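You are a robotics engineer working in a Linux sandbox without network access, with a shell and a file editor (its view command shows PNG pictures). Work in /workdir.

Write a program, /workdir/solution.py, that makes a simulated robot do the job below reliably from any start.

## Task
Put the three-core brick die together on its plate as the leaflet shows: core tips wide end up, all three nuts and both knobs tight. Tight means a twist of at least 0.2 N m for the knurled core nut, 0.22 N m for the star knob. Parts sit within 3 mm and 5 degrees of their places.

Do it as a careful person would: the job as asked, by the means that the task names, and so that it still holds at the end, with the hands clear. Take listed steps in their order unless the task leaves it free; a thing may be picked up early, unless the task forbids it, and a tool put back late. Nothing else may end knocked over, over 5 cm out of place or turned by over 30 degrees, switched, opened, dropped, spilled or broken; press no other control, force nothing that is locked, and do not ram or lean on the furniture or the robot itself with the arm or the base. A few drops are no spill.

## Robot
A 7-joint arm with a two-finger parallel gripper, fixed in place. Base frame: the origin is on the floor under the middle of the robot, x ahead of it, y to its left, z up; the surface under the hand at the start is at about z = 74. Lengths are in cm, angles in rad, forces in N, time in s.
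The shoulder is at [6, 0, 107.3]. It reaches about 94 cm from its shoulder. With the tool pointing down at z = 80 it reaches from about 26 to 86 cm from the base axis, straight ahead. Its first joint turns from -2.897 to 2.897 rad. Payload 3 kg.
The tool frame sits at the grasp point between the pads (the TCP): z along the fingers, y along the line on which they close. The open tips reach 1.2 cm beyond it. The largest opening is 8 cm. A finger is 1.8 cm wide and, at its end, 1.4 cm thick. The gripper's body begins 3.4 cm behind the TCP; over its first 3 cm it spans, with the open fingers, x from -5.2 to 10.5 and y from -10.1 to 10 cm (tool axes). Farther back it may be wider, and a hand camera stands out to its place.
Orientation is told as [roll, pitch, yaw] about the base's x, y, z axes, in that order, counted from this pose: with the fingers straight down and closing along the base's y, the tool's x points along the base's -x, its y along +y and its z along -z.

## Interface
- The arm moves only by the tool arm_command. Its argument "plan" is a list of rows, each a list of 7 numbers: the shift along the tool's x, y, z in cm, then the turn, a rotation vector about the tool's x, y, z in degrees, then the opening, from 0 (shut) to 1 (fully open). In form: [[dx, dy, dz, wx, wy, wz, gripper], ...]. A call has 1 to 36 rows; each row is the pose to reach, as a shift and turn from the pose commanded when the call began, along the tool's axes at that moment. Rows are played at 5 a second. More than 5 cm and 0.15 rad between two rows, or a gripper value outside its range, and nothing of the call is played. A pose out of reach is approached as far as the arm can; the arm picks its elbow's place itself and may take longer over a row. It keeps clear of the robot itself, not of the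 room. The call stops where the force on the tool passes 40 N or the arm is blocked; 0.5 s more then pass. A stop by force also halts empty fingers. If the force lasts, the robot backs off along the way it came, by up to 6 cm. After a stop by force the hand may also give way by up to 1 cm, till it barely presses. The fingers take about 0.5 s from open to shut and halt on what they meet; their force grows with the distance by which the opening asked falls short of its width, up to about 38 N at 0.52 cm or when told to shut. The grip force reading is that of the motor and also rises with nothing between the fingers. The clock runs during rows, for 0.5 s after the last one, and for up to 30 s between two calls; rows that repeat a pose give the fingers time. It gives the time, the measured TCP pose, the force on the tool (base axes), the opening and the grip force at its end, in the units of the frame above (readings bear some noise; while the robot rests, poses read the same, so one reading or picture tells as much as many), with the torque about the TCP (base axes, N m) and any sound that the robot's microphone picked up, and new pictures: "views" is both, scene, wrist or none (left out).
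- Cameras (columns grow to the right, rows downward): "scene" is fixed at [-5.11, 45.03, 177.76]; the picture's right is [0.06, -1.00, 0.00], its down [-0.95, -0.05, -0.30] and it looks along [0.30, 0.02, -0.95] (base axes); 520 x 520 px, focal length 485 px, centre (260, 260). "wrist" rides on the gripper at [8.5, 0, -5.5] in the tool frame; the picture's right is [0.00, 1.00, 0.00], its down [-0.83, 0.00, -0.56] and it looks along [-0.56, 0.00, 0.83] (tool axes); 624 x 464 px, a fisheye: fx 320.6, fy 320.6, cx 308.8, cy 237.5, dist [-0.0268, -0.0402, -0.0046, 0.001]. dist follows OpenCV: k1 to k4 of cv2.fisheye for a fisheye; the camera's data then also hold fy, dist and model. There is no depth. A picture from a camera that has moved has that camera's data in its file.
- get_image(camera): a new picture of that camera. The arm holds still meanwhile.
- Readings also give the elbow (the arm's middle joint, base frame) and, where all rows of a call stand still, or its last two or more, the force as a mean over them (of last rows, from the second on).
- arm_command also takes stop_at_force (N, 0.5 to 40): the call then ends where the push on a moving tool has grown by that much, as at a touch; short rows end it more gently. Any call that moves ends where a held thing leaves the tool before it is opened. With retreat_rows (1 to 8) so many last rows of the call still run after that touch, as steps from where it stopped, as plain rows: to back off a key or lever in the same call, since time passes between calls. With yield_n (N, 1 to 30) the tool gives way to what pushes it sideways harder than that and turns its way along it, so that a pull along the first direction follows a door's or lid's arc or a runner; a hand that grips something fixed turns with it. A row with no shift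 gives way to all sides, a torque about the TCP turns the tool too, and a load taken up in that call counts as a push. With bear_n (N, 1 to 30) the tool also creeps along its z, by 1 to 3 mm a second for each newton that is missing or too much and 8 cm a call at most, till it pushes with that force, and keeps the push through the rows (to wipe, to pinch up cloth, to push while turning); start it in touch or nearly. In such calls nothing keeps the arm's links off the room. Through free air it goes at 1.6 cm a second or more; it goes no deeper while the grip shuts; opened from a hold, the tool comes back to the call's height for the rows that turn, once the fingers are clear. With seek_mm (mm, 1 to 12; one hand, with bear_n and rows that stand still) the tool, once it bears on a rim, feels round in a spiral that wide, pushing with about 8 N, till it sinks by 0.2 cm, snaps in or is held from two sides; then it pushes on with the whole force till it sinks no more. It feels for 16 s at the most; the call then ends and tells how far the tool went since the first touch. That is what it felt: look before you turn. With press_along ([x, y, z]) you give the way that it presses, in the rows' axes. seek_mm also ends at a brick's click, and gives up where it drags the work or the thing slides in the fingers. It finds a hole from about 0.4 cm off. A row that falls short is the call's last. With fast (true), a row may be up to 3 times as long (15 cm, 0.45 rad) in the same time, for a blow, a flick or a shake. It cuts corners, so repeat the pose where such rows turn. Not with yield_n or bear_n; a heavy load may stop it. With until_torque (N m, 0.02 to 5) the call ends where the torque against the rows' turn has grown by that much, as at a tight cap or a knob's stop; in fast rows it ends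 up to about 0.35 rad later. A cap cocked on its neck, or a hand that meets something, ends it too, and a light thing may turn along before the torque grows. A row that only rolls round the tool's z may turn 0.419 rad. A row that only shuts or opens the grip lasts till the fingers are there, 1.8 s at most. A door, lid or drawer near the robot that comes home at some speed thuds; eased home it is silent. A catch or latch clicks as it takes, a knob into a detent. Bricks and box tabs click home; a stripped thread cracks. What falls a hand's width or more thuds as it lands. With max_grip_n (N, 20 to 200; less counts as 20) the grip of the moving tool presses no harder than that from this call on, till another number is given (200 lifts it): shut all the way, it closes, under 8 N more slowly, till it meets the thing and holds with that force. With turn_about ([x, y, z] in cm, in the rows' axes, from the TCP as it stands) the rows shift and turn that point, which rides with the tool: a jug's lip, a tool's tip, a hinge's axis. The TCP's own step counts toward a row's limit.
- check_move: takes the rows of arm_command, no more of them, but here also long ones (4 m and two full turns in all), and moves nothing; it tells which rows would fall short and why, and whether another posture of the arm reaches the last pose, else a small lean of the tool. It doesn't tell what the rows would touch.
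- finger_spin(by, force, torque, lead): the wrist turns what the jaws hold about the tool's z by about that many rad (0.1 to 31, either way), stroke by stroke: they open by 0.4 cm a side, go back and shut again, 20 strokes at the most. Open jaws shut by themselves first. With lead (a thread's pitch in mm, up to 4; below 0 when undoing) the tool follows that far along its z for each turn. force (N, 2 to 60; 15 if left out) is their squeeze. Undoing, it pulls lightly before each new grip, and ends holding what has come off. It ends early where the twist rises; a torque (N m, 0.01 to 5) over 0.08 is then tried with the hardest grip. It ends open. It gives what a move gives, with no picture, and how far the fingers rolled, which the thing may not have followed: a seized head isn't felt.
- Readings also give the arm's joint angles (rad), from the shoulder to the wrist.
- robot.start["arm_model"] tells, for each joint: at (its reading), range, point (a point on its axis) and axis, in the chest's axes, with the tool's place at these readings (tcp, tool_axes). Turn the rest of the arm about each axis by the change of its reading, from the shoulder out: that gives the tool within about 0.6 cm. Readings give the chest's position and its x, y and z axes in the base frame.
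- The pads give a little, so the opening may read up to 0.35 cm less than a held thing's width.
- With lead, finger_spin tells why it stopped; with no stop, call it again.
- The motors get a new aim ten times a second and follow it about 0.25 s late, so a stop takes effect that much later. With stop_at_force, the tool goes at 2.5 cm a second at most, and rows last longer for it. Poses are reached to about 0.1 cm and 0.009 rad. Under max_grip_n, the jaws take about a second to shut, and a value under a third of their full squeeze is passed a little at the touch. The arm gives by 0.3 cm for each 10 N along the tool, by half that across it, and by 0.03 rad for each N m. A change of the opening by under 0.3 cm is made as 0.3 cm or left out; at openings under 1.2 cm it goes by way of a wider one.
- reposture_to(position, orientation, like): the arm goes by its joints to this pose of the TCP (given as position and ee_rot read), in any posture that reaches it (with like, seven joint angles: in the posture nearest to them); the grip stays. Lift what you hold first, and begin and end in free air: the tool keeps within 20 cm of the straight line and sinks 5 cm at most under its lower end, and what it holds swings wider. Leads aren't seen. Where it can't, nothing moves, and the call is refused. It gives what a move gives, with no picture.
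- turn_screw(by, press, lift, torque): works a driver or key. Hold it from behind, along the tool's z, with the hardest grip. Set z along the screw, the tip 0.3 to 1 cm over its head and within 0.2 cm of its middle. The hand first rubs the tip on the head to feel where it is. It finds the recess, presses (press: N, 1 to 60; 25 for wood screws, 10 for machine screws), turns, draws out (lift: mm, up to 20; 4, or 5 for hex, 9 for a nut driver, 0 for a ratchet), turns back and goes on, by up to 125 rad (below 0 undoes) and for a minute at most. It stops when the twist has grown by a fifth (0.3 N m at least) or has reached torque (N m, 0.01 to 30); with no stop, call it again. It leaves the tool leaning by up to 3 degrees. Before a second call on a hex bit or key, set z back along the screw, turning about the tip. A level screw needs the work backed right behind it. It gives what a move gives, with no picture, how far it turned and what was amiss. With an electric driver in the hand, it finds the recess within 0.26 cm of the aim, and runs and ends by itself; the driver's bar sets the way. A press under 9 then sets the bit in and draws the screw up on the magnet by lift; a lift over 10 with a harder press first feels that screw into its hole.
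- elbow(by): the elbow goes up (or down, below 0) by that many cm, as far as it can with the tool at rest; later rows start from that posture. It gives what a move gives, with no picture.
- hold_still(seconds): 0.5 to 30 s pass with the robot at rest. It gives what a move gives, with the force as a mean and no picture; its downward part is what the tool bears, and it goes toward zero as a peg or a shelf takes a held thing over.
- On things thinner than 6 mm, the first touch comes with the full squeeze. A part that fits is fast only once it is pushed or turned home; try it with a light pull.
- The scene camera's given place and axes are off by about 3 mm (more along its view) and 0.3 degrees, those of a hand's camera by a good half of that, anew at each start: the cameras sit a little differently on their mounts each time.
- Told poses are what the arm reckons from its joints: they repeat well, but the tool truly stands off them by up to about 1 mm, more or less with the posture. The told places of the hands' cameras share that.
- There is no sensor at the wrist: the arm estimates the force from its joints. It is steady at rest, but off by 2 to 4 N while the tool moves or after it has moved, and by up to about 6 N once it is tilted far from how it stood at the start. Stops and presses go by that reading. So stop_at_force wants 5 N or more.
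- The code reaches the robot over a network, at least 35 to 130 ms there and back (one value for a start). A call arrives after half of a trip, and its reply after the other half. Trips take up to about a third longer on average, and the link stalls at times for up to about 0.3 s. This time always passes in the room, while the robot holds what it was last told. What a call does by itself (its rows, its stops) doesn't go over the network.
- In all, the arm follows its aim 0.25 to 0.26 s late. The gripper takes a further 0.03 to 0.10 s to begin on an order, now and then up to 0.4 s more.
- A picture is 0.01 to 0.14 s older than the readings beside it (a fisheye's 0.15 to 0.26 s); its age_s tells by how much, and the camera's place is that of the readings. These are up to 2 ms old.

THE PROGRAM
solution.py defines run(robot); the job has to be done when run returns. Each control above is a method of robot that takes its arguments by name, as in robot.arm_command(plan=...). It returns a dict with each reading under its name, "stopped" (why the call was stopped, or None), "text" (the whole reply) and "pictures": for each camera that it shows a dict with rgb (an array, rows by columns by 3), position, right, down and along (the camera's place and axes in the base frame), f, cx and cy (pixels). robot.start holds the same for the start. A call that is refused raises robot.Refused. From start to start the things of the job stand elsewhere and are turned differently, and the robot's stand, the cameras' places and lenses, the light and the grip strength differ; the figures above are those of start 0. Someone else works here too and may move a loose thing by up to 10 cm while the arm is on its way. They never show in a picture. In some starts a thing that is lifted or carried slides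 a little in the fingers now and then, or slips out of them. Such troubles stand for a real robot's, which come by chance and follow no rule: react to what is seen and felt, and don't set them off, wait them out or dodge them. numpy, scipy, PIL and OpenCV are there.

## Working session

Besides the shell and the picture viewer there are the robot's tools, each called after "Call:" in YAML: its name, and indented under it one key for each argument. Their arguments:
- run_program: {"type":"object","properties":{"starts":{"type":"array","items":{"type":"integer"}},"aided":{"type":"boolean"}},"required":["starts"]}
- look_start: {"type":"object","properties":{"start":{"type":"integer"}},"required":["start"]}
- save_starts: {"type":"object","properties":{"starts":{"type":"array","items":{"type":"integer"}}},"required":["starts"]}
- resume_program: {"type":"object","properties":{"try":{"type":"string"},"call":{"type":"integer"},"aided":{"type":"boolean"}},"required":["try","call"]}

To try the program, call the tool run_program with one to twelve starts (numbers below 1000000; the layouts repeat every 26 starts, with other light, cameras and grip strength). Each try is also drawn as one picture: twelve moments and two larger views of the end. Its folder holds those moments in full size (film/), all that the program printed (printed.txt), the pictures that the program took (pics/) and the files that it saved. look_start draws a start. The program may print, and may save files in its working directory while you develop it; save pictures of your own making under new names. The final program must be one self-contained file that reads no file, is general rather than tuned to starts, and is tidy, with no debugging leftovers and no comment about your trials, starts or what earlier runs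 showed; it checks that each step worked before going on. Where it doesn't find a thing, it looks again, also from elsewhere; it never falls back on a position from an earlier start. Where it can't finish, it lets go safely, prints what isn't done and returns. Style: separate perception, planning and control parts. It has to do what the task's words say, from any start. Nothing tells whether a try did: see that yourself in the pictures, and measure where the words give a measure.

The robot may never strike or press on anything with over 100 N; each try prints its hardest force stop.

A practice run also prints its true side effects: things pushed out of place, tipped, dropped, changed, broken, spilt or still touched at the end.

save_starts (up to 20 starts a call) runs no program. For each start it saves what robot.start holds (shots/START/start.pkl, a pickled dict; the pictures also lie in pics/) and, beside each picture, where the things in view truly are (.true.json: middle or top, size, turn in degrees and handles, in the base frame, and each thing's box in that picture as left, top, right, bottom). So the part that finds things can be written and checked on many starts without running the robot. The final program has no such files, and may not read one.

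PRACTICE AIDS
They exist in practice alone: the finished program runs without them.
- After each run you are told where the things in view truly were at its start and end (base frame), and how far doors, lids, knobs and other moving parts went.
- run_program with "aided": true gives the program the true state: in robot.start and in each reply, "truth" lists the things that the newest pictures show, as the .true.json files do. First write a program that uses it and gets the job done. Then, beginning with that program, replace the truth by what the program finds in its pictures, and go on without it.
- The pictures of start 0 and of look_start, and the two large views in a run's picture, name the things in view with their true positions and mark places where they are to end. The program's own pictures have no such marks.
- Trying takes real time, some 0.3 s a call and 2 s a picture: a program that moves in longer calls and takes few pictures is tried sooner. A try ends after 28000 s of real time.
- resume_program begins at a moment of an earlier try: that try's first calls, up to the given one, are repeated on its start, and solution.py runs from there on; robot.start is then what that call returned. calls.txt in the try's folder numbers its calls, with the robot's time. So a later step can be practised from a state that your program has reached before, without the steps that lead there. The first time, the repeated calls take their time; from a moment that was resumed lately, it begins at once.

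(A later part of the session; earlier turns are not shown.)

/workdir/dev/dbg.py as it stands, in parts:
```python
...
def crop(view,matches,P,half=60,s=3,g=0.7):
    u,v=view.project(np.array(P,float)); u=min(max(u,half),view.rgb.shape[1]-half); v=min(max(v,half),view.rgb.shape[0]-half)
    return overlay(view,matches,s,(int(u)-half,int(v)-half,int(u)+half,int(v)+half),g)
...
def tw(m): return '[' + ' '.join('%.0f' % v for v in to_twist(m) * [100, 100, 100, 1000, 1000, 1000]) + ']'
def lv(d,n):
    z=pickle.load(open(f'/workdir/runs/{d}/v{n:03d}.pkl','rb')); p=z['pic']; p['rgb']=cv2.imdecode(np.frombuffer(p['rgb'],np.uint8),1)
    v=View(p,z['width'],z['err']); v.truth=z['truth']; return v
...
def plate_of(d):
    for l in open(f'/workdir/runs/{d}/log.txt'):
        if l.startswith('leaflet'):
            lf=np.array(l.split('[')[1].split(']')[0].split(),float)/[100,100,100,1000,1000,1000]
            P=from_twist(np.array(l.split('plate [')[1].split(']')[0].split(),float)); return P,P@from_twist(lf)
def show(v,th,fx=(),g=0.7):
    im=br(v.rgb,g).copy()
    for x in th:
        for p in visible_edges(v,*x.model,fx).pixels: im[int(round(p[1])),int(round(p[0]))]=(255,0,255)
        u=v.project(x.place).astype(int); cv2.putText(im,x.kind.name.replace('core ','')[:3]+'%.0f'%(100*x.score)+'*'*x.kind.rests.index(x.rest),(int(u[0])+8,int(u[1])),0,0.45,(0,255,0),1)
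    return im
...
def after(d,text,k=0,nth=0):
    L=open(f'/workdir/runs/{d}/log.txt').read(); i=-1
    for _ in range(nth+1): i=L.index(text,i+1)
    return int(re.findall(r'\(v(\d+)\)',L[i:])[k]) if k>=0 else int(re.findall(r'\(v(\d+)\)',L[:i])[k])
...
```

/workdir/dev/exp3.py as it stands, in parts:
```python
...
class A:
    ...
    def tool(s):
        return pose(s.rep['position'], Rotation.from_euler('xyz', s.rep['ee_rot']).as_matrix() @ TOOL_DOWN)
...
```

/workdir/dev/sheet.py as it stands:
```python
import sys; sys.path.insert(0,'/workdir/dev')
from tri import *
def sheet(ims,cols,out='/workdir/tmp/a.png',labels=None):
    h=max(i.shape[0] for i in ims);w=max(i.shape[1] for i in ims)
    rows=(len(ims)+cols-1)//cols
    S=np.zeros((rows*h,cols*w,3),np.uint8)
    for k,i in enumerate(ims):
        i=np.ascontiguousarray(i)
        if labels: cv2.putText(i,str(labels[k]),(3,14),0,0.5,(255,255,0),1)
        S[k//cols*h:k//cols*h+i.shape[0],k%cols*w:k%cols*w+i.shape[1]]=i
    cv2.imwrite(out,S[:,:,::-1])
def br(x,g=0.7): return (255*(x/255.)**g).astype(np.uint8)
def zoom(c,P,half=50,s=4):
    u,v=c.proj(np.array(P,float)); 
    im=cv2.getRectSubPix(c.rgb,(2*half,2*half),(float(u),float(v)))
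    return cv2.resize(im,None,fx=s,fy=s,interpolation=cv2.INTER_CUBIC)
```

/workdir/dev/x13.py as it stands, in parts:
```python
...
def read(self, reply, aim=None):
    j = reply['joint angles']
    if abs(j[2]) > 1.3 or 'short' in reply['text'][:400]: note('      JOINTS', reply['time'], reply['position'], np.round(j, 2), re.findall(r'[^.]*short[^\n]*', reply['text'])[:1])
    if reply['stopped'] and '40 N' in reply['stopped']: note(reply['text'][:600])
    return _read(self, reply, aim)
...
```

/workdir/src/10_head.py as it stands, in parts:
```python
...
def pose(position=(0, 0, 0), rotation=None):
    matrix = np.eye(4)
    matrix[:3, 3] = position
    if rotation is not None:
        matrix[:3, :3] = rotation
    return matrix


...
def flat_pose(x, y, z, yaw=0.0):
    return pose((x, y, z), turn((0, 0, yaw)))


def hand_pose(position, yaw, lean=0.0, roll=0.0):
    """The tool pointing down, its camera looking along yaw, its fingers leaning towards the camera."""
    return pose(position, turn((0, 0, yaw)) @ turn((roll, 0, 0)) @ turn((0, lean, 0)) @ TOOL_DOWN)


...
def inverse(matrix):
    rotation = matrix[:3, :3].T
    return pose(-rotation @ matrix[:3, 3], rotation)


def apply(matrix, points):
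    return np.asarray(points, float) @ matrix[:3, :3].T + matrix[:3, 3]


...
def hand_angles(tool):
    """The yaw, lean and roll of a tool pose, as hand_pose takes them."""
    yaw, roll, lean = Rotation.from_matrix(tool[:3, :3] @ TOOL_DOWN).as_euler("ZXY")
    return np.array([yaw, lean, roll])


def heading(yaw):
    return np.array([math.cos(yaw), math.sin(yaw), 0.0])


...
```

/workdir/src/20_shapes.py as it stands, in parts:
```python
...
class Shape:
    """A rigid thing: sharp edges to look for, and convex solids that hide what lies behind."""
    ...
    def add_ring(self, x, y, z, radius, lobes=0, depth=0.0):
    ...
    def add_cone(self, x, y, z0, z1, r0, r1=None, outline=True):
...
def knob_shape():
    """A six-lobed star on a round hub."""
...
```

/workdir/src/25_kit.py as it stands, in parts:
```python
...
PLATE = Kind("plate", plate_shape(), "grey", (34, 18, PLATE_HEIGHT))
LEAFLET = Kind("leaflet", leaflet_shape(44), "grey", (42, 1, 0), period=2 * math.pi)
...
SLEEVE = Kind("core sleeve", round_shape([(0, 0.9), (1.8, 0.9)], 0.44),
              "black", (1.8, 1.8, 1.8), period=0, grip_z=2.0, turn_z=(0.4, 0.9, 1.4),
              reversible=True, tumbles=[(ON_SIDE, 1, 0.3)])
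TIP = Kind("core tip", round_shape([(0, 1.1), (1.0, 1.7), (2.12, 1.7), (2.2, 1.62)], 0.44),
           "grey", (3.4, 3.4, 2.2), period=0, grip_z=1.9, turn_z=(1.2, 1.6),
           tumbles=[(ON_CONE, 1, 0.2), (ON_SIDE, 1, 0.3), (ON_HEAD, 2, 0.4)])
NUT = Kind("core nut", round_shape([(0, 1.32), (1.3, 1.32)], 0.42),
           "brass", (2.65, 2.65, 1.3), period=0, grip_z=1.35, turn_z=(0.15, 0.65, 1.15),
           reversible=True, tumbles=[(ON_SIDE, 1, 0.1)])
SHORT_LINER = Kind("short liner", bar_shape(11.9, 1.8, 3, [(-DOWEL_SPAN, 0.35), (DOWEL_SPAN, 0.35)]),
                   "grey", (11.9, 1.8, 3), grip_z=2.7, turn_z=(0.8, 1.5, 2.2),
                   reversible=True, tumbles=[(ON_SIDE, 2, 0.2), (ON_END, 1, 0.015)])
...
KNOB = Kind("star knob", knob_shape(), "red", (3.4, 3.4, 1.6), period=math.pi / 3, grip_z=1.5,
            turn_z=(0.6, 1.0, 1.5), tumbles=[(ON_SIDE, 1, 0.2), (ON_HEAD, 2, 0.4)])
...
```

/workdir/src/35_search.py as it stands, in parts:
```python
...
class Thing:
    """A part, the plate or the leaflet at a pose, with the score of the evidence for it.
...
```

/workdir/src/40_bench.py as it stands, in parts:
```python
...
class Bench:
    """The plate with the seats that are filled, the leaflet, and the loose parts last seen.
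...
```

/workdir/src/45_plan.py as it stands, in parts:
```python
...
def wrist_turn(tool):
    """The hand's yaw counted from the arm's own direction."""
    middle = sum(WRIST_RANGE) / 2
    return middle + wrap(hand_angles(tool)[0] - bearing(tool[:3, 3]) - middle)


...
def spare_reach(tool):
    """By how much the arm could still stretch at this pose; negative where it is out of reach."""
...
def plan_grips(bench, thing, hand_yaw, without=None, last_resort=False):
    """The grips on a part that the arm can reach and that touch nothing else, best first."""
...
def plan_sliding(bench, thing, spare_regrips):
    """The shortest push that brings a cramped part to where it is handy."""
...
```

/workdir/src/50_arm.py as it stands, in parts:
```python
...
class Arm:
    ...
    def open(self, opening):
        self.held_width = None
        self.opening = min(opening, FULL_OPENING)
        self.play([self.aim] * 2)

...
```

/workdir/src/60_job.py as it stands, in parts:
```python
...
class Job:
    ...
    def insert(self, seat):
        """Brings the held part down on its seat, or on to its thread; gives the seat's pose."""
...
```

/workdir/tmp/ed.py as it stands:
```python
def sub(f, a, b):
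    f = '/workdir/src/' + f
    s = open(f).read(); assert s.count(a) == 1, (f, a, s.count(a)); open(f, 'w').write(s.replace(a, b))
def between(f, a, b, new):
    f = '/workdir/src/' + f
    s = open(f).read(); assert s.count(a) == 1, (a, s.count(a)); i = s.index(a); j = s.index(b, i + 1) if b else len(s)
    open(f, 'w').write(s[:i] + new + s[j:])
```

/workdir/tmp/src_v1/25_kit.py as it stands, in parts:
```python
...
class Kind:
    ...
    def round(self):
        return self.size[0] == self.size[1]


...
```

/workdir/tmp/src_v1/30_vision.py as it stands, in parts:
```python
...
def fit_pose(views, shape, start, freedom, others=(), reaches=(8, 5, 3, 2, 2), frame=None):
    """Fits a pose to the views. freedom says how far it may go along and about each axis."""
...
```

```bash
cd /workdir; grep -h "40 N\|passed its" runs/029_start50/log.txt runs/029_start46/log.txt; grep -n "^core tip" runs/029_start29/log.txt; awk '/^core tip/{n++} n==3' runs/029_start29/log.txt | grep -v "^      (v" | cut -c1-170 | head -52; grep -h "twist" runs/029_start31/log.txt | awk '{print $4}' | tr '\n' ' '
```

```text
      stopped: row 3: the force on the tool passed its limit at 40 N (the readi [39.29, 53.41, 82.66] [-1.3, 2.2, -3.5] 3.27
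      stopped: row 3: the force on the tool passed its limit at 40 N (the readi [47.63, 35.45, 78.9] [0.1, -0.7, -6.4] 1.79
82:core tip [-7.2  0. ] t 216.4
96:core tip [0. 0.] t 253.6
110:core tip [7.2 0. ] t 286.0
core tip [7.2 0. ] t 286.0
   Grip [76.87 50.51 75.1 ] rest 0 r 87 turn 0.26 [-0.45 -0.2 ] open 5.6 regrips 1 cost 16.2
      seen (0.99, 0, array([-0.1,  0. ,  0. ]))
   Grip [76.77 50.51 75.11] rest 0 r 87 turn 3.14 [0.6 0. ] open 5.6 regrips 1 cost 16.3
SETBACK the arm did not get to its goal
  survey (np.float64(28.532213121301925), np.float64(21.33831622881739)) [0, 0, 1, 3, 4, 2, 2, 2]
   Grip [76.87 50.57 75.11] rest 0 r 87 turn 0.52 [-0.45 -0.2 ] open 5.6 regrips 1 cost 16.8
      seen (0.95, 0, array([-0.08, -0.08,  0.01]))
  survey (np.float64(28.482632628272075), np.float64(21.51461670930992)) [0, 0, 1, 3, 4, 2, 2, 2]
   Grip [76.87 50.55 75.11] rest 0 r 87 turn 0.52 [-0.45 -0.2 ] open 5.6 regrips 1 cost 16.8
      seen (0.95, 0, array([-0.1 , -0.06,  0.01]))
  survey (np.float64(28.496854331930177), np.float64(21.486373958064192)) [0, 0, 1, 3, 4, 2, 2, 2]
   Grip [76.86 50.56 75.12] rest 0 r 87 turn 0.52 [-0.45 -0.2 ] open 5.6 regrips 1 cost 16.7
      seen (0.95, 0, array([-0.07, -0.06,  0.01]))
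  survey (np.float64(28.468530363389487), np.float64(21.500434689832105)) [0, 0, 1, 3, 4, 2, 2, 2]
   Grip [76.87 50.57 75.13] rest 0 r 87 turn 0.52 [-0.45 -0.2 ] open 5.6 regrips 1 cost 16.8
      seen (0.92, 0, array([-0.08, -0.07, -0.  ]))
  survey (np.float64(28.497055861631775), np.float64(21.41566405655226)) [0, 0, 1, 3, 4, 2, 2, 2]
   Grip [76.86 50.57 75.13] rest 0 r 87 turn 0.52 [-0.45 -0.2 ] open 5.6 regrips 1 cost 16.7
      seen (0.95, 0, array([-0.08, -0.06,  0.01]))
  survey (np.float64(28.51108096573979), np.float64(21.458127306206464)) [0, 0, 1, 3, 4, 2, 2, 2]
   Grip [76.87 50.54 75.13] rest 0 r 87 turn 0.52 [-0.45 -0.2 ] open 5.6 regrips 1 cost 16.7
      seen (0.97, 0, array([-0.1 , -0.07, -0.  ]))
  survey (np.float64(28.560717891439502), np.float64(21.40877299890228)) [0, 0, 1, 3, 4, 2, 2, 2]
   Grip [76.87 50.55 75.13] rest 0 r 87 turn 0.52 [-0.45 -0.2 ] open 5.6 regrips 1 cost 16.7
      seen (0.93, 0, array([-0.08, -0.06, -0.01]))
  survey (np.float64(28.51111892985813), np.float64(21.44398717869477)) [0, 0, 1, 3, 4, 2, 2, 2]
   Grip [76.85 50.55 75.13] rest 0 r 87 turn 0.52 [-0.45 -0.2 ] open 5.6 regrips 1 cost 16.7
      seen (0.98, 0, array([-0.07, -0.07,  0.  ]))
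SETBACK the core tip was not where it had been seen
  survey (np.float64(28.524791655289786), np.float64(21.458509038990826)) [0, 0, 2, 3, 4, 2, 2, 2]
  survey (np.float64(26.049125661202844), np.float64(6.6874456157298425)) [0, 0, 3, 3, 4, 2, 2, 2]
   Grip [33.84 23.85 75.7 ] rest 2 r 37 turn 1.26 [-0.5  0. ] open 5.6 regrips 1 cost 6.9
      seen None
   Grip [23.78 28.91 75.7 ] rest 2 r 34 turn -0.32 [0.9 0. ] open 5.6 regrips 1 cost 7.8
      seen None
   Grip [76.88 50.6  75.1 ] rest 0 r 87 turn 0.52 [-0.45 -0.3 ] open 5.6 regrips 1 cost 17.1
      seen (0.9, 0, array([-0.12, -0.08,  0.01]))
  survey (np.float64(28.567543767825022), np.float64(21.486592681848222)) [0, 0, 2, 3, 4, 2, 2, 2]
   Grip [76.88 50.54 75.11] rest 0 r 87 turn 0.52 [-0.45 -0.2 ] open 5.6 regrips 1 cost 16.8
      seen (0.93, 0, array([-0.1 , -0.04,  0.01]))
  survey (np.float64(28.6030638827435), np.float64(21.437177954671043)) [0, 0, 2, 3, 4, 2, 2, 2]
   Grip [76.88 50.55 75.12] rest 0 r 87 turn 0.52 [-0.45 -0.2 ] open 5.6 regrips 1 cost 16.8
      seen (0.95, 0, array([-0.11, -0.07, -0.  ]))
  survey (np.float64(28.58904124371125), np.float64(21.394712754710852)) [0, 0, 2, 3, 4, 2, 2, 2]
   Grip [76.83 50.56 75.11] rest 0 r 87 turn 3.14 [0.6 0. ] open 5.6 regrips 1 cost 18.8
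      seen (0.72, 0, array([-0.09, -0.07, -0.  ]))
      at part 0.77 0.79 [1 -3 3 -0 0 0]
      width 3.37 3.4
   aside [68.87 44.5  75.1 ] rest 0 turn 2.80 [0.6 0. ] Landing(lean=np.float64(0.6), height=np.float64(1.8431963508030698), regrips=np.int64(0), cost=np.float64(0.614318
      in hand core tip firm 0.77 [0 2 -0 -0 -0 0]
   aside [68.88 44.54 75.1 ] rest 0 turn 2.80 [0.6 0. ] Landing(lean=np.float64(0.6), height=np.float64(1.8393624265285908), regrips=np.int64(0), cost=np.float64(0.615039
24.2 23.5 23.8 23.5 23.6 24.5 23.8 23.9 24.2 24.5 24.2 23.5 23.9 24.3 24.0 23.8 23.8 24.4 24.2 24.1 23.3 24.0 24.5 24.0 23.7 24.2 23.6 23.7 24.0 23.9 23.7 24.1 2 23.5 24.0 
```

```bash
cd /workdir; cat > dev/t29.py <<'E'
import sys; sys.path.insert(0,'/workdir/dev')
from dbg import *
d='029_start29'
P,L=plate_of(d); b=Bench(Thing(PLATE,P),Thing(LEAFLET,L))
b.table=cv2.convexHull(np.array(apply(P,[(x,y,0) for x in(-50,50) for y in(-32,25)])[:,:2],np.float32))[:,0]
for xy in [(76.87,50.55),(76.78,50.5),(76.6,50.4),(76.3,50.6)]:
    t=Thing(TIP,flat_pose(*xy,74),1); b.loose=[t]
    print(xy,apply(inverse(L),t.place))
    for lr in (False,True):
        g=plan_grips(b,t,0,last_resort=lr); print('  ',lr,len(g),[(round(wrist_turn(x.tool),2),hand_angles(x.tool)[1:].round(2).tolist(),round(spare_reach(x.tool),1)) for x in g[:6]])
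    print('  push',plan_sliding(b,t,0))
n=after(d,'Grip [76.87 50.57 75.11]'); v=lv(d,n)
n2=after(d,'Grip [76.83 50.56 75.11]',1); v2=lv(d,n2)
sheet([show(v,[],[]),show(v2,[],[])],2)
E
python dev/t29.py; awk '/^core tip/{n++} n==3' runs/029_start29/log.txt | head -8
```

```text
(76.87, 50.55) [31.2   -0.108  1.104]
   False 0 []
   True 11 [(np.float64(0.26), [-0.45, -0.2], np.float64(0.3)), (np.float64(0.52), [-0.45, -0.2], np.float64(0.3)), (np.float64(-0.26), [-0.45, 0.3], np.float64(0.6)), (np.float64(0.52), [-0.45, -0.3], np.float64(0.9)), (np.float64(-0.26), [-0.45, 0.2], np.float64(0.3)), (np.float64(0.26), [-0.45, -0.3], np.float64(0.6))]
  push None
(76.78, 50.5) [31.166 -0.205  1.104]
   False 1 [(np.float64(3.14), [0.6, 0.0], np.float64(1.2))]
   True 12 [(np.float64(3.14), [0.6, 0.0], np.float64(1.2)), (np.float64(0.26), [-0.45, -0.2], np.float64(0.4)), (np.float64(0.52), [-0.45, -0.2], np.float64(0.4)), (np.float64(-0.26), [-0.45, 0.3], np.float64(0.7)), (np.float64(0.52), [-0.45, -0.3], np.float64(1.0)), (np.float64(-0.26), [-0.45, 0.2], np.float64(0.4))]
  push None
(76.6, 50.4) [31.098 -0.4    1.104]
   False 1 [(np.float64(3.14), [0.6, 0.0], np.float64(1.4))]
   True 16 [(np.float64(0.26), [-0.45, -0.1], np.float64(0.4)), (np.float64(3.14), [0.6, 0.0], np.float64(1.4)), (np.float64(0.26), [-0.45, -0.2], np.float64(0.6)), (np.float64(0.52), [-0.45, -0.2], np.float64(0.6)), (np.float64(-0.26), [-0.45, 0.3], np.float64(0.9)), (np.float64(0.52), [-0.45, -0.3], np.float64(1.2))]
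  push None
(76.3, 50.6) [30.741 -0.45   1.104]
   False 1 [(np.float64(3.14), [0.6, 0.0], np.float64(1.5))]
   True 23 [(np.float64(0.26), [-0.45, -0.1], np.float64(0.4)), (np.float64(0.0), [-0.45, 0.1], np.float64(0.4)), (np.float64(0.26), [-0.45, -0.1], np.float64(0.5)), (np.float64(0.0), [-0.45, 0.0], np.float64(0.4)), (np.float64(3.14), [0.6, 0.0], np.float64(1.5)), (np.float64(0.26), [-0.45, -0.2], np.float64(0.8))]
  push None
core tip [7.2 0. ] t 286.0
   Grip [76.87 50.51 75.1 ] rest 0 r 87 turn 0.26 [-0.45 -0.2 ] open 5.6 regrips 1 cost 16.2
      (v037)
      seen (0.99, 0, array([-0.1,  0. ,  0. ]))
   Grip [76.77 50.51 75.11] rest 0 r 87 turn 3.14 [0.6 0. ] open 5.6 regrips 1 cost 16.3
SETBACK the arm did not get to its goal
      (v038)
      (v039)
```

View /workdir/tmp/a.png

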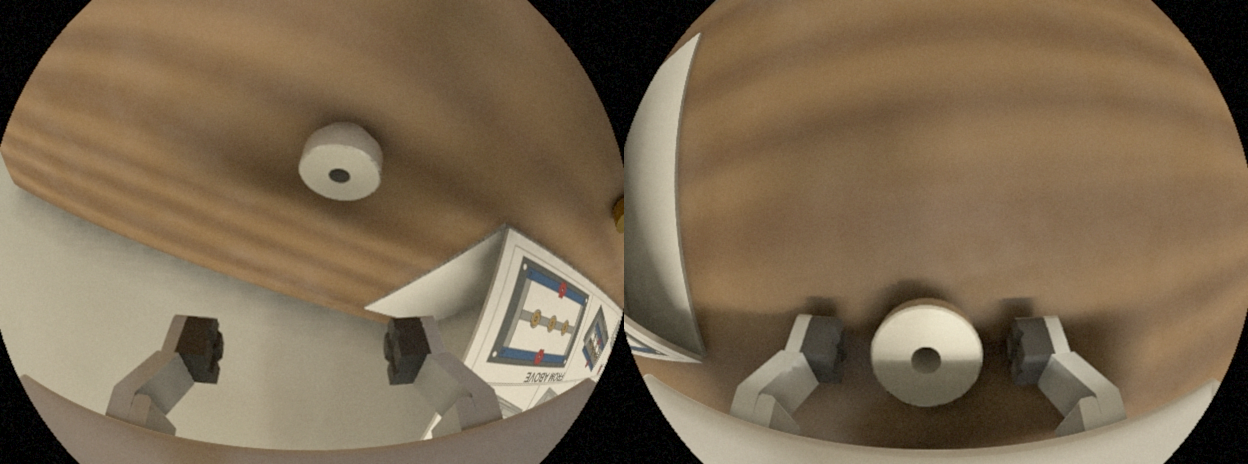

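```bash
cd /workdir; cat > dev/tk.py <<'E'
import sys; sys.path.insert(0,'/workdir/dev')
from dbg import *
ims=[]
for d,n in (('029_start48',95),('029_start50',106),('029_start48',91)):
    v=lv(d,n); ih=inverse(hand_pose((0,0,1.5),0))
    fits=[fit_pose([v],KNOB.shape,v.tool@ih@flat_pose(0,0,0,y),np.array([.02,.03,.05,.005,.005,.2]),(),(6,4,3,2,2),v.tool) for y in np.arange(0,1.04,0.26)]
    f=max(fits,key=lambda f:f.support); print(d,f.support,tw(inverse(v.tool)@f.pose@inverse(ih)))
    ims.append(crop(v,[],f.pose[:3,3],85,3)); ims.append(crop(v,f.edges,f.pose[:3,3],85,3))
sheet(ims[::2]+ims[1::2],3)
E
python dev/tk.py
```

```text
029_start48 0.8410987257957458 [-0 -0 -2 1 -1 -447]
029_start50 0.5863602161407471 [0 0 3 1 -0 -730]
029_start48 0.8038713932037354 [-1 -1 -11 -0 1 64]
```

View /workdir/tmp/a.png

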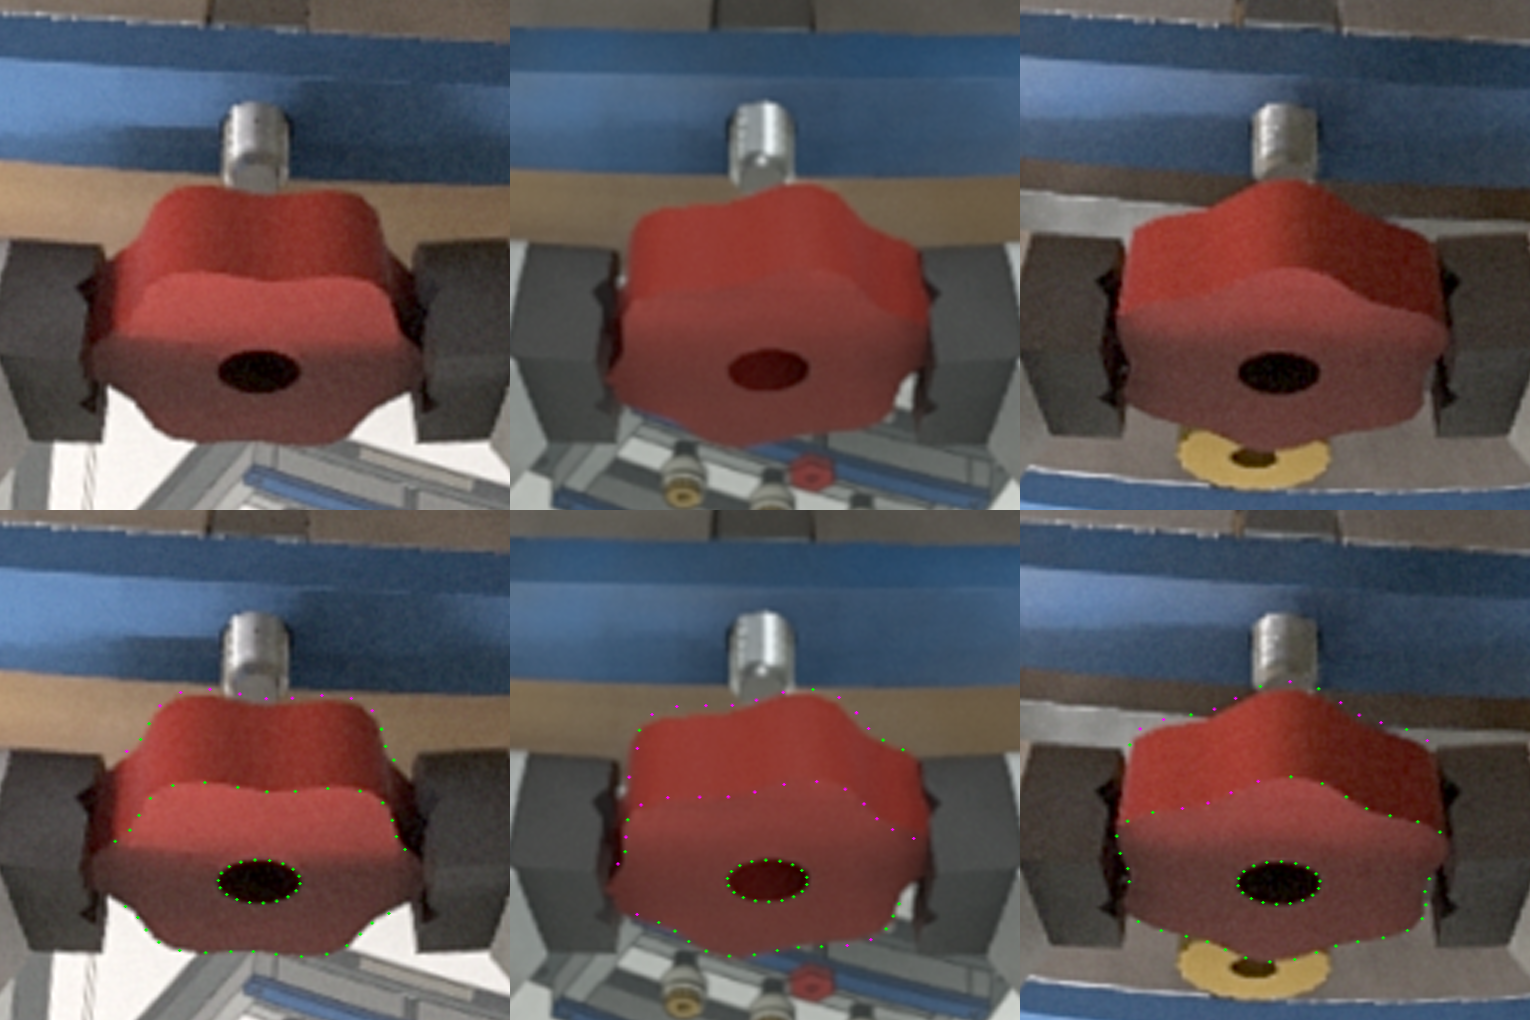

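```bash
cd /workdir; cat > dev/tk2.py <<'E'
import sys; sys.path.insert(0,'/workdir/dev')
from dbg import *
def shp(z0,r,dp,top=1.6,bore=0.42):
    s=Shape()
    for z in (z0,top): s.add_ring(0,0,z,r,lobes=6,depth=dp)
    s.add_ring(0,0,top,bore)
    s.add_cone(0,0,z0,top,r-0.08,outline=False)
    for lobe in np.arange(6)*math.pi/3: s.add_cone(*(r+dp-0.64)*heading(lobe)[:2],z0,top,0.64,outline=False)
    return s
V=[]
for d in sorted(glob.glob('/workdir/runs/029_*')):
    L=open(d+'/log.txt').read()
    for m in re.finditer(r'\(v(\d+)\)\n\s+in hand star knob',L): V.append(lv(d.split('/')[-1],int(m.group(1))))
ih=inverse(hand_pose((0,0,1.5),0)); P=[]
s0=shp(0.5,1.66,0.13)
for v in V:
    fits=[fit_pose([v],s0,v.tool@ih@flat_pose(0,0,0,y),np.array([.02,.03,.05,.005,.005,.2]),(),(6,4,3,2,2),v.tool) for y in np.arange(0,1.04,0.26)]
    P.append(max(fits,key=lambda f:f.support).pose)
print(len(V))
for z0,r,dp in [(0.4,1.66,.13),(0.5,1.66,.13),(0.55,1.66,.13),(0.6,1.66,.13),(0.5,1.64,.13),(0.5,1.68,.13),(0.5,1.66,.11),(0.5,1.66,.15),(0.5,1.68,.12),(0.5,1.65,.15)]:
    s=shp(z0,r,dp); F=[fit_pose([v],s,p,np.array([.15,.03,.3,.01,.05,.2]),(),(5,3,2,2),v.tool) for v,p in zip(V,P)]
    T=np.array([apply(inverse(v.tool),f.pose[:3,3]) for v,f in zip(V,F)])
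    rms=np.mean([np.sqrt(np.average(f.edges[0].offsets.clip(-1.5,1.5)**2,weights=f.edges[0].strength)) for f in F])
    print(z0,r,dp,'sup %.3f rms %.3f'%(np.mean([f.support for f in F]),rms),T.mean(0),T.std(0))
E
python dev/tk2.py
```

```text
25
0.4 1.66 0.13 sup 0.756 rms 0.664 [-0.028  0.006  1.469] [0.052 0.014 0.06 ]
0.5 1.66 0.13 sup 0.917 rms 0.300 [0.029 0.007 1.438] [0.037 0.014 0.052]
0.55 1.66 0.13 sup 0.832 rms 0.528 [0.07  0.007 1.415] [0.028 0.013 0.05 ]
0.6 1.66 0.13 sup 0.734 rms 0.645 [0.03  0.006 1.437] [0.033 0.014 0.042]
0.5 1.64 0.13 sup 0.917 rms 0.305 [0.086 0.007 1.399] [0.033 0.014 0.051]
0.5 1.68 0.13 sup 0.912 rms 0.330 [-0.027  0.007  1.477] [0.038 0.015 0.053]
0.5 1.66 0.11 sup 0.893 rms 0.424 [0.007 0.007 1.449] [0.039 0.014 0.055]
0.5 1.66 0.15 sup 0.902 rms 0.400 [0.043 0.007 1.429] [0.029 0.014 0.049]
0.5 1.68 0.12 sup 0.905 rms 0.375 [-0.033  0.007  1.48 ] [0.037 0.014 0.054]
0.5 1.65 0.15 sup 0.898 rms 0.418 [0.063 0.007 1.414] [0.028 0.014 0.05 ]
```

```bash
cd /workdir; cat > tmp/e2.py <<'E'
exec(open('/workdir/tmp/ed.py').read())
between('20_shapes.py','def knob_shape','def leaflet_shape','''def knob_shape():
    """A six-lobed star on a round hub."""
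    shape, hub, top = Shape(), 0.5, 1.6
    for z in (hub, top):
        shape.add_ring(0, 0, z, 1.67, lobes=6, depth=0.13)
    shape.add_ring(0, 0, top, 0.42)
    shape.add_cone(0, 0, hub, top, 1.58, outline=False)
    for lobe in np.arange(6) * math.pi / 3:
        shape.add_cone(*1.16 * heading(lobe)[:2], hub, top, 0.64, outline=False)
    shape.add_ring(0, 0, 0, 0.9)
    shape.add_ring(0, 0, 0, 0.42)
    shape.add_cone(0, 0, 0, hub, 0.9, outline=False)
    return shape


''')
E
python tmp/e2.py; cat > dev/tk3.py <<'E'
import sys; sys.path.insert(0,'/workdir/dev')
from dbg import *
for K in (SLEEVE,TIP,NUT,KNOB):
  T=[];S=[];ims=[]
  for d in sorted(glob.glob('/workdir/runs/029_*')):
    L=open(d+'/log.txt').read()
    for m in re.finditer(r'width[^\n]*\n\s+\(v(\d+)\)\n\s+in hand '+K.name,L):
        v=lv(d.split('/')[-1],int(m.group(1))); ih=inverse(hand_pose((0,0,K.grip_z),0))
        fits=[fit_pose([v],K.shape,v.tool@pose((0,0,z))@ih@flat_pose(0,0,0,y),np.array([.15,.03,.3,.01,.02,.2*(K is KNOB)]),(),(6,4,3,2,2),v.tool) for y in (np.arange(0,1.04,0.26) if K is KNOB else [0]) for z in (0,-0.1,0.3)]
        f=max(fits,key=lambda f:f.support); T.append(apply(inverse(v.tool),f.pose[:3,3])-(0,0,K.grip_z)); S.append(f.support)
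        if len(T) in (3,9,17): ims.append(crop(v,f.edges,apply(f.pose,K.middle),85,2))
  T=np.array(T); print(K.name,len(T),'sup %.2f'%np.mean(S),np.median(T,0),T.std(0),np.percentile(T[:,2],[0,10,90,100]))
  globals().setdefault('A',[]).extend(ims)
sheet(A[:9],3)
E
python dev/tk3.py; grep -h "  down" runs/029_*/log.txt | awk '{printf "%s ",$2}' | tr ' ' '\n' | sort -n | uniq -c | awk '{printf "%s:%s ",$2,$1}'
```

```text
core sleeve 36 sup 0.92 [-0.005  0.003 -0.069] [0.036 0.012 0.081] [-0.135 -0.109 -0.033  0.385]
core tip 36 sup 0.91 [ 0.032  0.004 -0.068] [0.03  0.012 0.04 ] [-0.187 -0.109 -0.024  0.022]
core nut 37 sup 0.75 [-0.002  0.004 -0.056] [0.032 0.012 0.042] [-0.163 -0.115 -0.012  0.068]
star knob 25 sup 0.92 [-0.003  0.006 -0.043] [0.037 0.013 0.05 ] [-0.149 -0.096  0.021  0.046]
-0.12:1 -0.11:1 -0.09:2 -0.07:4 -0.06:7 -0.05:11 -0.04:9 -0.03:8 -0.02:14 -0.01:20 -0.00:12 0.00:12 0.01:22 0.02:11 0.03:7 0.04:8 0.05:13 0.06:11 0.07:10 0.08:10 0.09:5 0.10:10 0.11:5 0.12:5 0.13:3 0.15:1 0.22:1 1.44:1 1.45:1 1.46:1 1.47:2 1.50:1 1.51:1 1.52:1 1.91:1 2.58:1 2.62:1 3.16:1 3.21:1 3.22:1 3.27:1 3.28:1 3.31:1 
```

View /workdir/tmp/a.png

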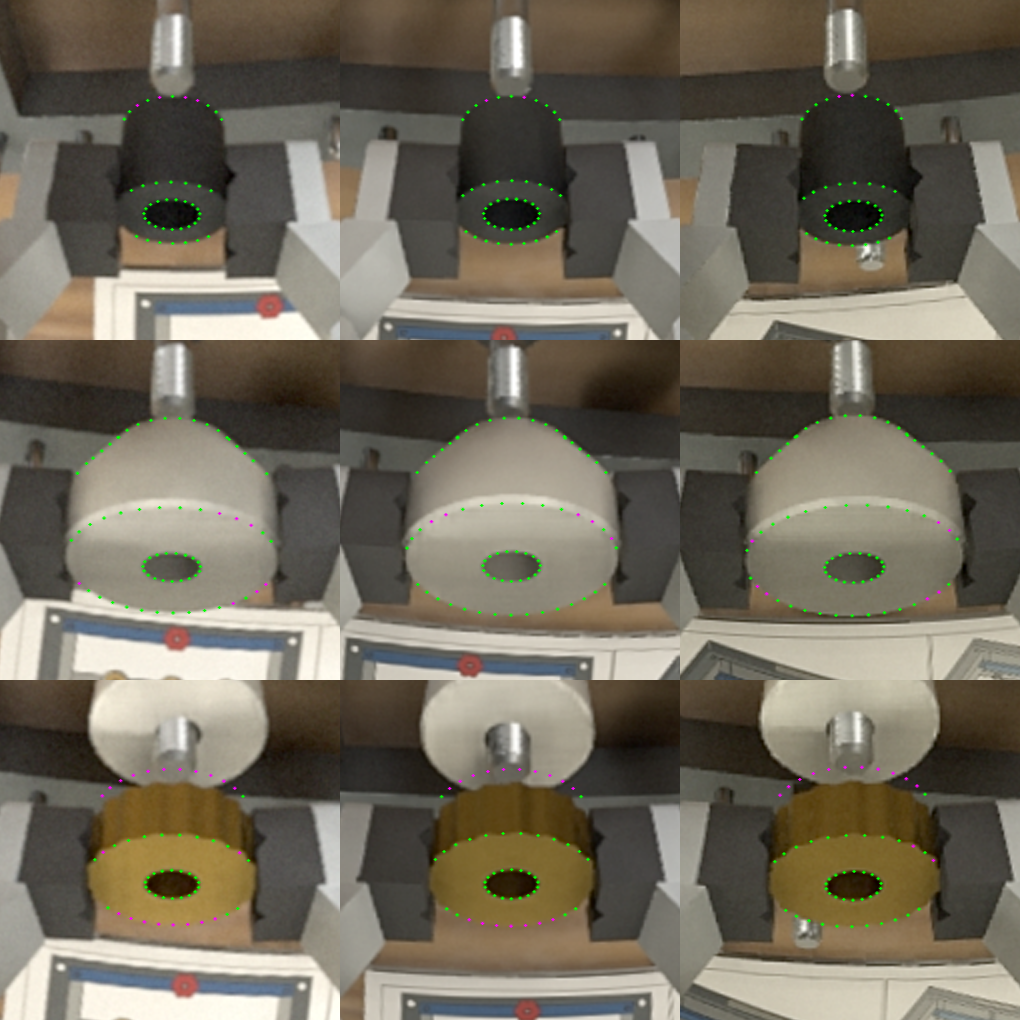

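```bash
cd /workdir; cat > dev/tn.py <<'E'
import sys; sys.path.insert(0,'/workdir/dev')
from dbg import *
ims=[]
for d in ['029_start49','029_start48','029_start26']:
    L=open('/workdir/runs/'+d+'/log.txt').read()
    i=[m.start() for m in re.finditer('\ncore nut',L)][2]; j=L.index('\nshort liner')
    ns=[int(x) for x in re.findall(r'\(v(\d+)\)',L[i:j])]
    for n in ([ns[0],ns[1],ns[-1]] if d!='029_start49' else [ns[0],ns[1],ns[2],ns[6],ns[7],ns[8]]):
        v=lv(d,n); c=[t for t in v.truth if 'nut' in t['name']]
        if not c: print('none'); continue
        t=min(c,key=lambda t:np.linalg.norm(v.tool[:2,3]-t['centre'][:2])); print(d,n,t['centre'],t['size'])
        ims.append(cv2.resize(crop(v,[],t['centre'],70 if np.linalg.norm(v.eye-t['centre'])<13 else 50,3,0.6),(400,400)))
sheet(ims,4)
E
python dev/tn.py
```

```text
029_start49 52 [47.1, 50.1, 80.8] [2.7, 2.7, 1.3]
029_start49 53 [47.1, 50.1, 80.8] [2.7, 2.7, 1.3]
029_start49 54 [47.1, 50.1, 80.8] [2.7, 2.7, 1.3]
029_start49 58 [47.0, 50.1, 80.8] [2.7, 2.7, 1.3]
029_start49 59 [47.0, 50.1, 80.8] [2.7, 2.7, 1.3]
029_start49 60 [47.0, 50.1, 80.8] [2.7, 2.7, 1.3]
029_start48 46 [45.0, 45.0, 80.8] [2.7, 2.7, 1.3]
029_start48 47 [45.0, 45.0, 80.8] [2.7, 2.7, 1.3]
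029_start48 49 [40.0, 50.2, 80.8] [2.7, 2.7, 1.3]
029_start26 52 [32.9, 57.2, 80.8] [2.7, 2.7, 1.3]
029_start26 53 [32.9, 57.2, 80.8] [2.7, 2.7, 1.3]
029_start26 55 [32.9, 57.3, 80.8] [2.7, 2.7, 1.3]
```

View /workdir/tmp/a.png

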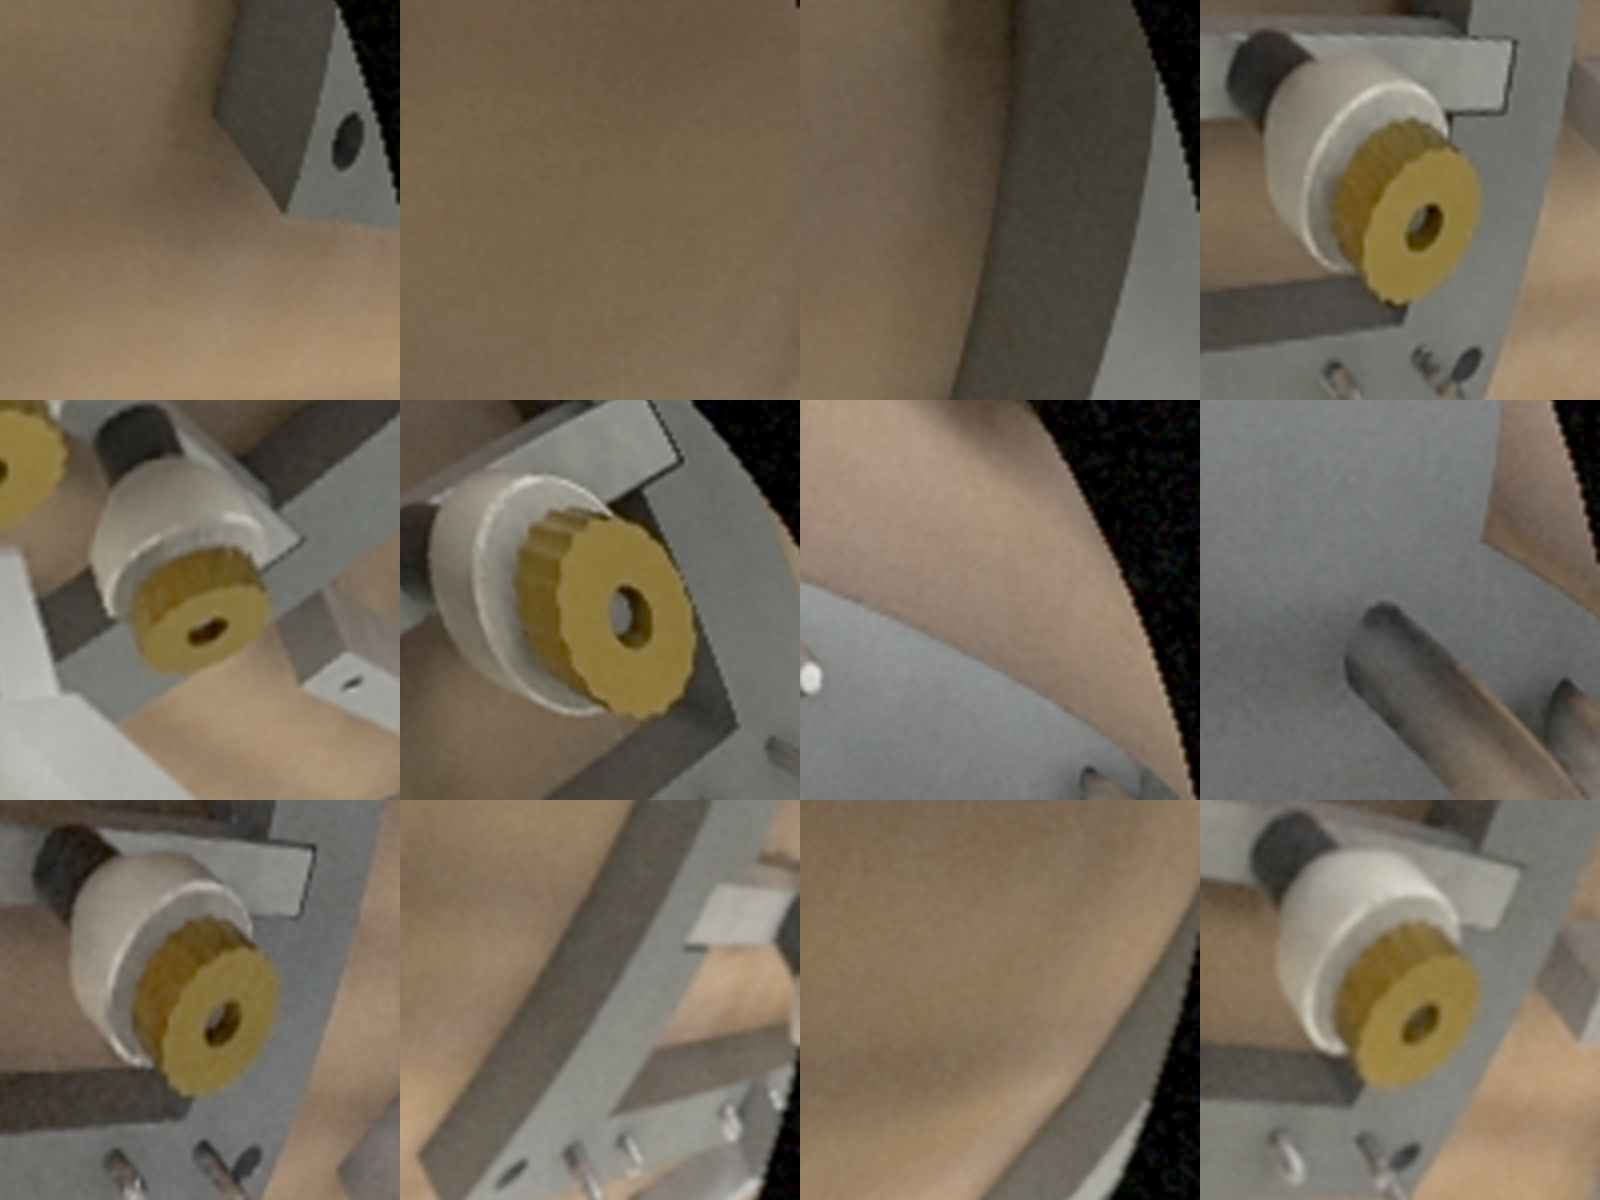

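```bash
cd /workdir; python - <<'E'
import glob,re
for f in sorted(glob.glob('runs/*/log.txt')):
    L=open(f).read()
    for blk in re.split(r'\n(?=[a-z])',L):
        if blk.startswith('core nut') and ('rest 1' in blk or 'slipped' in blk):
            print(f,[l.strip()[:70] for l in blk.split('\n') if 'rest' in l or 'slipped at' in l or '(v' in l][:14])
E
head -20 dev/t_nut.py
```

```text
runs/012_start4/log.txt ['(v047)', '(v048)', 'slipped at core nut 564.9 [58.39 24.52 79.  ] plate frame [28.87  0.03', '(v049)', '(v050)', '(v051)', '(v052)', '(v053)', '(v054)', '(v055)']
runs/013_start0/log.txt ['Grip [40.77 27.32 74.65] rest 0 r 44 turn 0.26 [0. 0.] open 4.85 regri', '(v028)', '(v029)', 'slipped at 243.5 [40.84 27.33 78.45] plate frame [ 19.54 -15.55   4.44', '(v030)', 'Grip [39.75 25.89 74.65] rest 0 r 43 turn 0.00 [0. 0.] open 4.85 regri', '(v031)', '(v032)', '(v033)', '(v034)', '(v035)', '(v036)']
runs/013_start6/log.txt ['Grip [59.31  4.81 74.65] rest 0 r 54 turn 0.52 [0. 0.] open 4.85 regri', '(v033)', '(v034)', 'slipped at 295.2 [59.49  8.81 78.49] plate frame [ 40.85 -10.2    4.51', '(v035)', 'Grip [57.92  7.77 74.65] rest 0 r 52 turn -0.00 [0. 0.] open 4.85 regr', '(v036)', '(v037)', '(v038)', '(v039)', '(v040)', '(v041)']
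runs/013_start7/log.txt ['Grip [46.69 16.91 74.65] rest 0 r 44 turn -0.26 [0. 0.] open 4.85 regr', '(v032)', '(v033)', 'slipped at 281.2 [48.72 19.   78.52] plate frame [ 25.98 -15.84   4.53', '(v034)', 'Grip [46.96 18.7  74.65] rest 0 r 45 turn -0.26 [0. 0.] open 4.85 regr', '(v035)', '(v036)', '(v037)', '(v038)', '(v039)', '(v040)']
runs/014_start10/log.txt ['Grip [71.83 26.88 74.66] rest 0 r 71 turn 0.79 [0. 0.] open 4.85 regri', '(v032)', '(v033)', 'slipped at 384.7 [49.92 20.26 88.29] plate frame [ 20.99 -14.    14.3 ', '(v034)', 'Grip [49.87 20.27 75.32] rest 1 r 48 turn 2.17 [-0.3  0. ] open 4.85 r', '(v035)', '(v036)', 'aside [74.21 20.23 74.65] rest 0 turn 1.50 [0.9 0. ] Landing(lean=np.f', '(v037)', 'aside [74.16 20.27 74.65] rest 0 turn 1.50 [0.91 0.  ] Landing(lean=np', 'Grip [74.16 20.27 74.65] rest 0 r 71 turn 1.57 [0. 0.] open 4.85 regri', '(v038)', '(v039)']
runs/014_start12/log.txt ['Grip [ 20.51 -49.98  74.69] rest 0 r 52 turn 2.36 [0. 0.] open 4.85 re', '(v144)', 'Grip [ 24.08 -58.22  74.65] rest 0 r 61 turn 2.36 [0. 0.] open 4.85 re', '(v145)', '(v146)', 'slipped at 1590.9 [ 15.31 -45.    87.69] plate frame [ 35.97 -11.02  1', '(v147)', 'Grip [ 20.47 -49.95  74.69] rest 0 r 52 turn -0.00 [0. 0.] open 4.85 r', '(v148)', '(v149)', 'aside [ 20.51 -50.    74.65] rest 0 turn -0.00 [0. 0.] Landing(lean=np', '(v150)', 'aside [ 20.54 -49.98  74.65] rest 0 turn -0.01 [0. 0.] Landing(lean=np']
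runs/014_start13/log.txt ['Grip [40.77 11.18 74.66] rest 0 r 37 turn -0.52 [0. 0.] open 4.85 regr', '(v248)', '(v249)', 'slipped at 2795.0 [44.26 14.63 87.76] plate frame [ 35.95 -17.01  13.7', '(v250)', 'Grip [42.21 13.66 74.65] rest 0 r 39 turn 0.00 [0. 0.] open 4.85 regri', '(v251)', '(v252)', 'aside [42.16 15.61 74.65] rest 0 turn -0.26 [0. 0.] Landing(lean=np.fl', '(v253)', 'aside [42.13 15.6  74.65] rest 0 turn -0.27 [0. 0.] Landing(lean=np.fl']
runs/014_start14/log.txt ['Grip [ 36.62 -16.56  74.65] rest 0 r 35 turn 0.79 [0. 0.] open 4.85 re', '(v052)', 'Grip [ 53.91 -13.2   74.66] rest 0 r 50 turn 0.52 [0. 0.] open 4.85 re', '(v053)', '(v054)', 'slipped at 649.3 [41.6  19.98 87.05] plate frame [  0.02 -17.03  13.06', '(v055)', '(v056)', '(v057)', '(v058)', '(v059)', '(v060)', 'Grip [ 36.6  -16.6   74.66] rest 0 r 35 turn 2.09 [0. 0.] open 4.85 re', '(v061)']
runs/017_start27/log.txt ['Grip [54.57 23.25 74.65] rest 0 r 54 turn 0.26 [0. 0.] open 4.85 regri', '(v041)', '(v042)', 'slipped at 376.8 [46.54 32.93 78.97] plate frame [19.61 -2.44  4.97]', '(v043)', 'Grip [60.71 16.74 74.65] rest 0 r 57 turn 0.26 [0. 0.] open 4.85 regri', '(v044)', '(v045)', 'slipped at 400.4 [53.42 25.37 78.89] plate frame [29.82 -2.91  4.89]', '(v046)', 'Grip [54.65 23.94 74.65] rest 0 r 54 turn 0.00 [0. 0.] open 4.85 regri', '(v047)', '(v048)', '(v049)']
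runs/018_start1/log.txt ['Grip [60.76 16.72 74.65] rest 0 r 57 turn 0.79 [0. 0.] open 4.85 regri', '(v045)', '(v046)', 'slipped at 542.9 [60.78 16.77 79.01] plate frame [41.05 -3.85  5.01]', '(v047)', 'Grip [60.49 16.94 74.65] rest 0 r 57 turn -0.00 [0. 0.] open 4.85 regr', '(v048)', '(v049)', '(v050)', '(v051)']
runs/018_start1/log.txt ['Grip [47.1  55.26 74.65] rest 0 r 69 turn 0.00 [0. 0.] open 4.85 regri', '(v052)', '(v053)', 'slipped at 756.2 [47.04 55.18 78.95] plate frame [ 4.17 13.59  4.95]', '(v054)', 'Grip [47.26 54.98 74.65] rest 0 r 69 turn -0.00 [0. 0.] open 4.85 regr', '(v055)', '(v056)', '(v057)', '(v058)']
runs/024_start13/log.txt ['Grip [40.84 11.14 74.65] rest 0 r 37 turn 0.26 [0. 0.] open 4.85 regri', '(v050)', '(v051)', 'slipped at 548.1 [26.37 55.58 83.42] plate frame [-5.69 -0.77  9.42]', '(v052)', '(v053)']
runs/024_start2/log.txt ['Grip [49.42 23.46 74.65] rest 0 r 49 turn 0.52 [0. 0.] open 4.85 regri', '(v061)', '(v062)', 'slipped at 548.5 [49.42 23.51 78.82] plate frame [ 18.26 -12.08   4.84', '(v063)', 'Grip [50.35 22.79 74.65] rest 0 r 50 turn 0.26 [0. 0.] open 4.85 regri', '(v064)', '(v065)', '(v066)', '(v067)']
runs/024_start22/log.txt ['Grip [68.86  8.16 74.65] rest 0 r 63 turn 0.52 [0. 0.] open 4.85 regri', '(v056)', '(v057)', 'slipped at 477.8 [49.71 36.07 83.29] plate frame [ 9.63 -3.05  9.29]', '(v058)', 'Grip [71.73 23.19 74.65] rest 0 r 70 turn 0.26 [0. 0.] open 4.85 regri', '(v059)', '(v060)', '(v061)', '(v062)']
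runs/024_start9/log.txt ['Grip [ 11.09 -52.08  74.65] rest 0 r 52 turn -1.57 [0. 0.] open 4.85 r', '(v221)', 'Grip [ 16.96 -49.12  74.65] rest 0 r 50 turn -0.79 [0. 0.] open 4.85 r', '(v222)', 'Grip [ 11.08 -52.    74.65] rest 0 r 52 turn -0.52 [0. 0.] open 4.85 r', '(v223)', '(v224)', 'slipped at 3209.3 [ 53.23 -29.56  83.43] plate frame [-6.69 -0.11  9.4', '(v225)', '(v226)']
import sys,time,re; sys.path.insert(0,'/workdir/dev')
from dbg import *
ims=[]
for d,n in (('013_start7',25),('013_start6',8),('012_start1',24),('012_start4',8),('013_start0',8),('012_start2',8),('012_start5',8),('013_start3',8)):
    v=lv(d,n); P,L=plate_of(d); fx=[(PLATE.shape,P),(LEAFLET.shape,L)]
    c=v.on_level(v.centre,TABLE_Z); R=27 if v.eye[2]>100 else 16
    th=detect(v,[NUT.upright],c,R,fx); col=colour_maps(v); cl=v.clear_pixels(fx,TABLE_Z)
    o=[]
    for x in th:
        f=refine(v,x,fx,0.3); o.append('%.2f(s%.2f c%.2f)'%(x.score,f.support,outline_contrast(f,NUT.shape,col['brass'],cl)))
        u=v.project(x.place).astype(int); u=np.clip(u,35,[589,429]); sl=np.s_[u[1]-35:u[1]+35,u[0]-35:u[0]+35]
        if x.score<0.85 and len(ims)<20: ims+= [cv2.resize(v.rgb[sl],None,fx=2,fy=2),cv2.resize(np.dstack([(col['brass'][sl]*255).astype(np.uint8)]*3),None,fx=2,fy=2)]
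    print(d,n,o)
sheet(ims,10)
```

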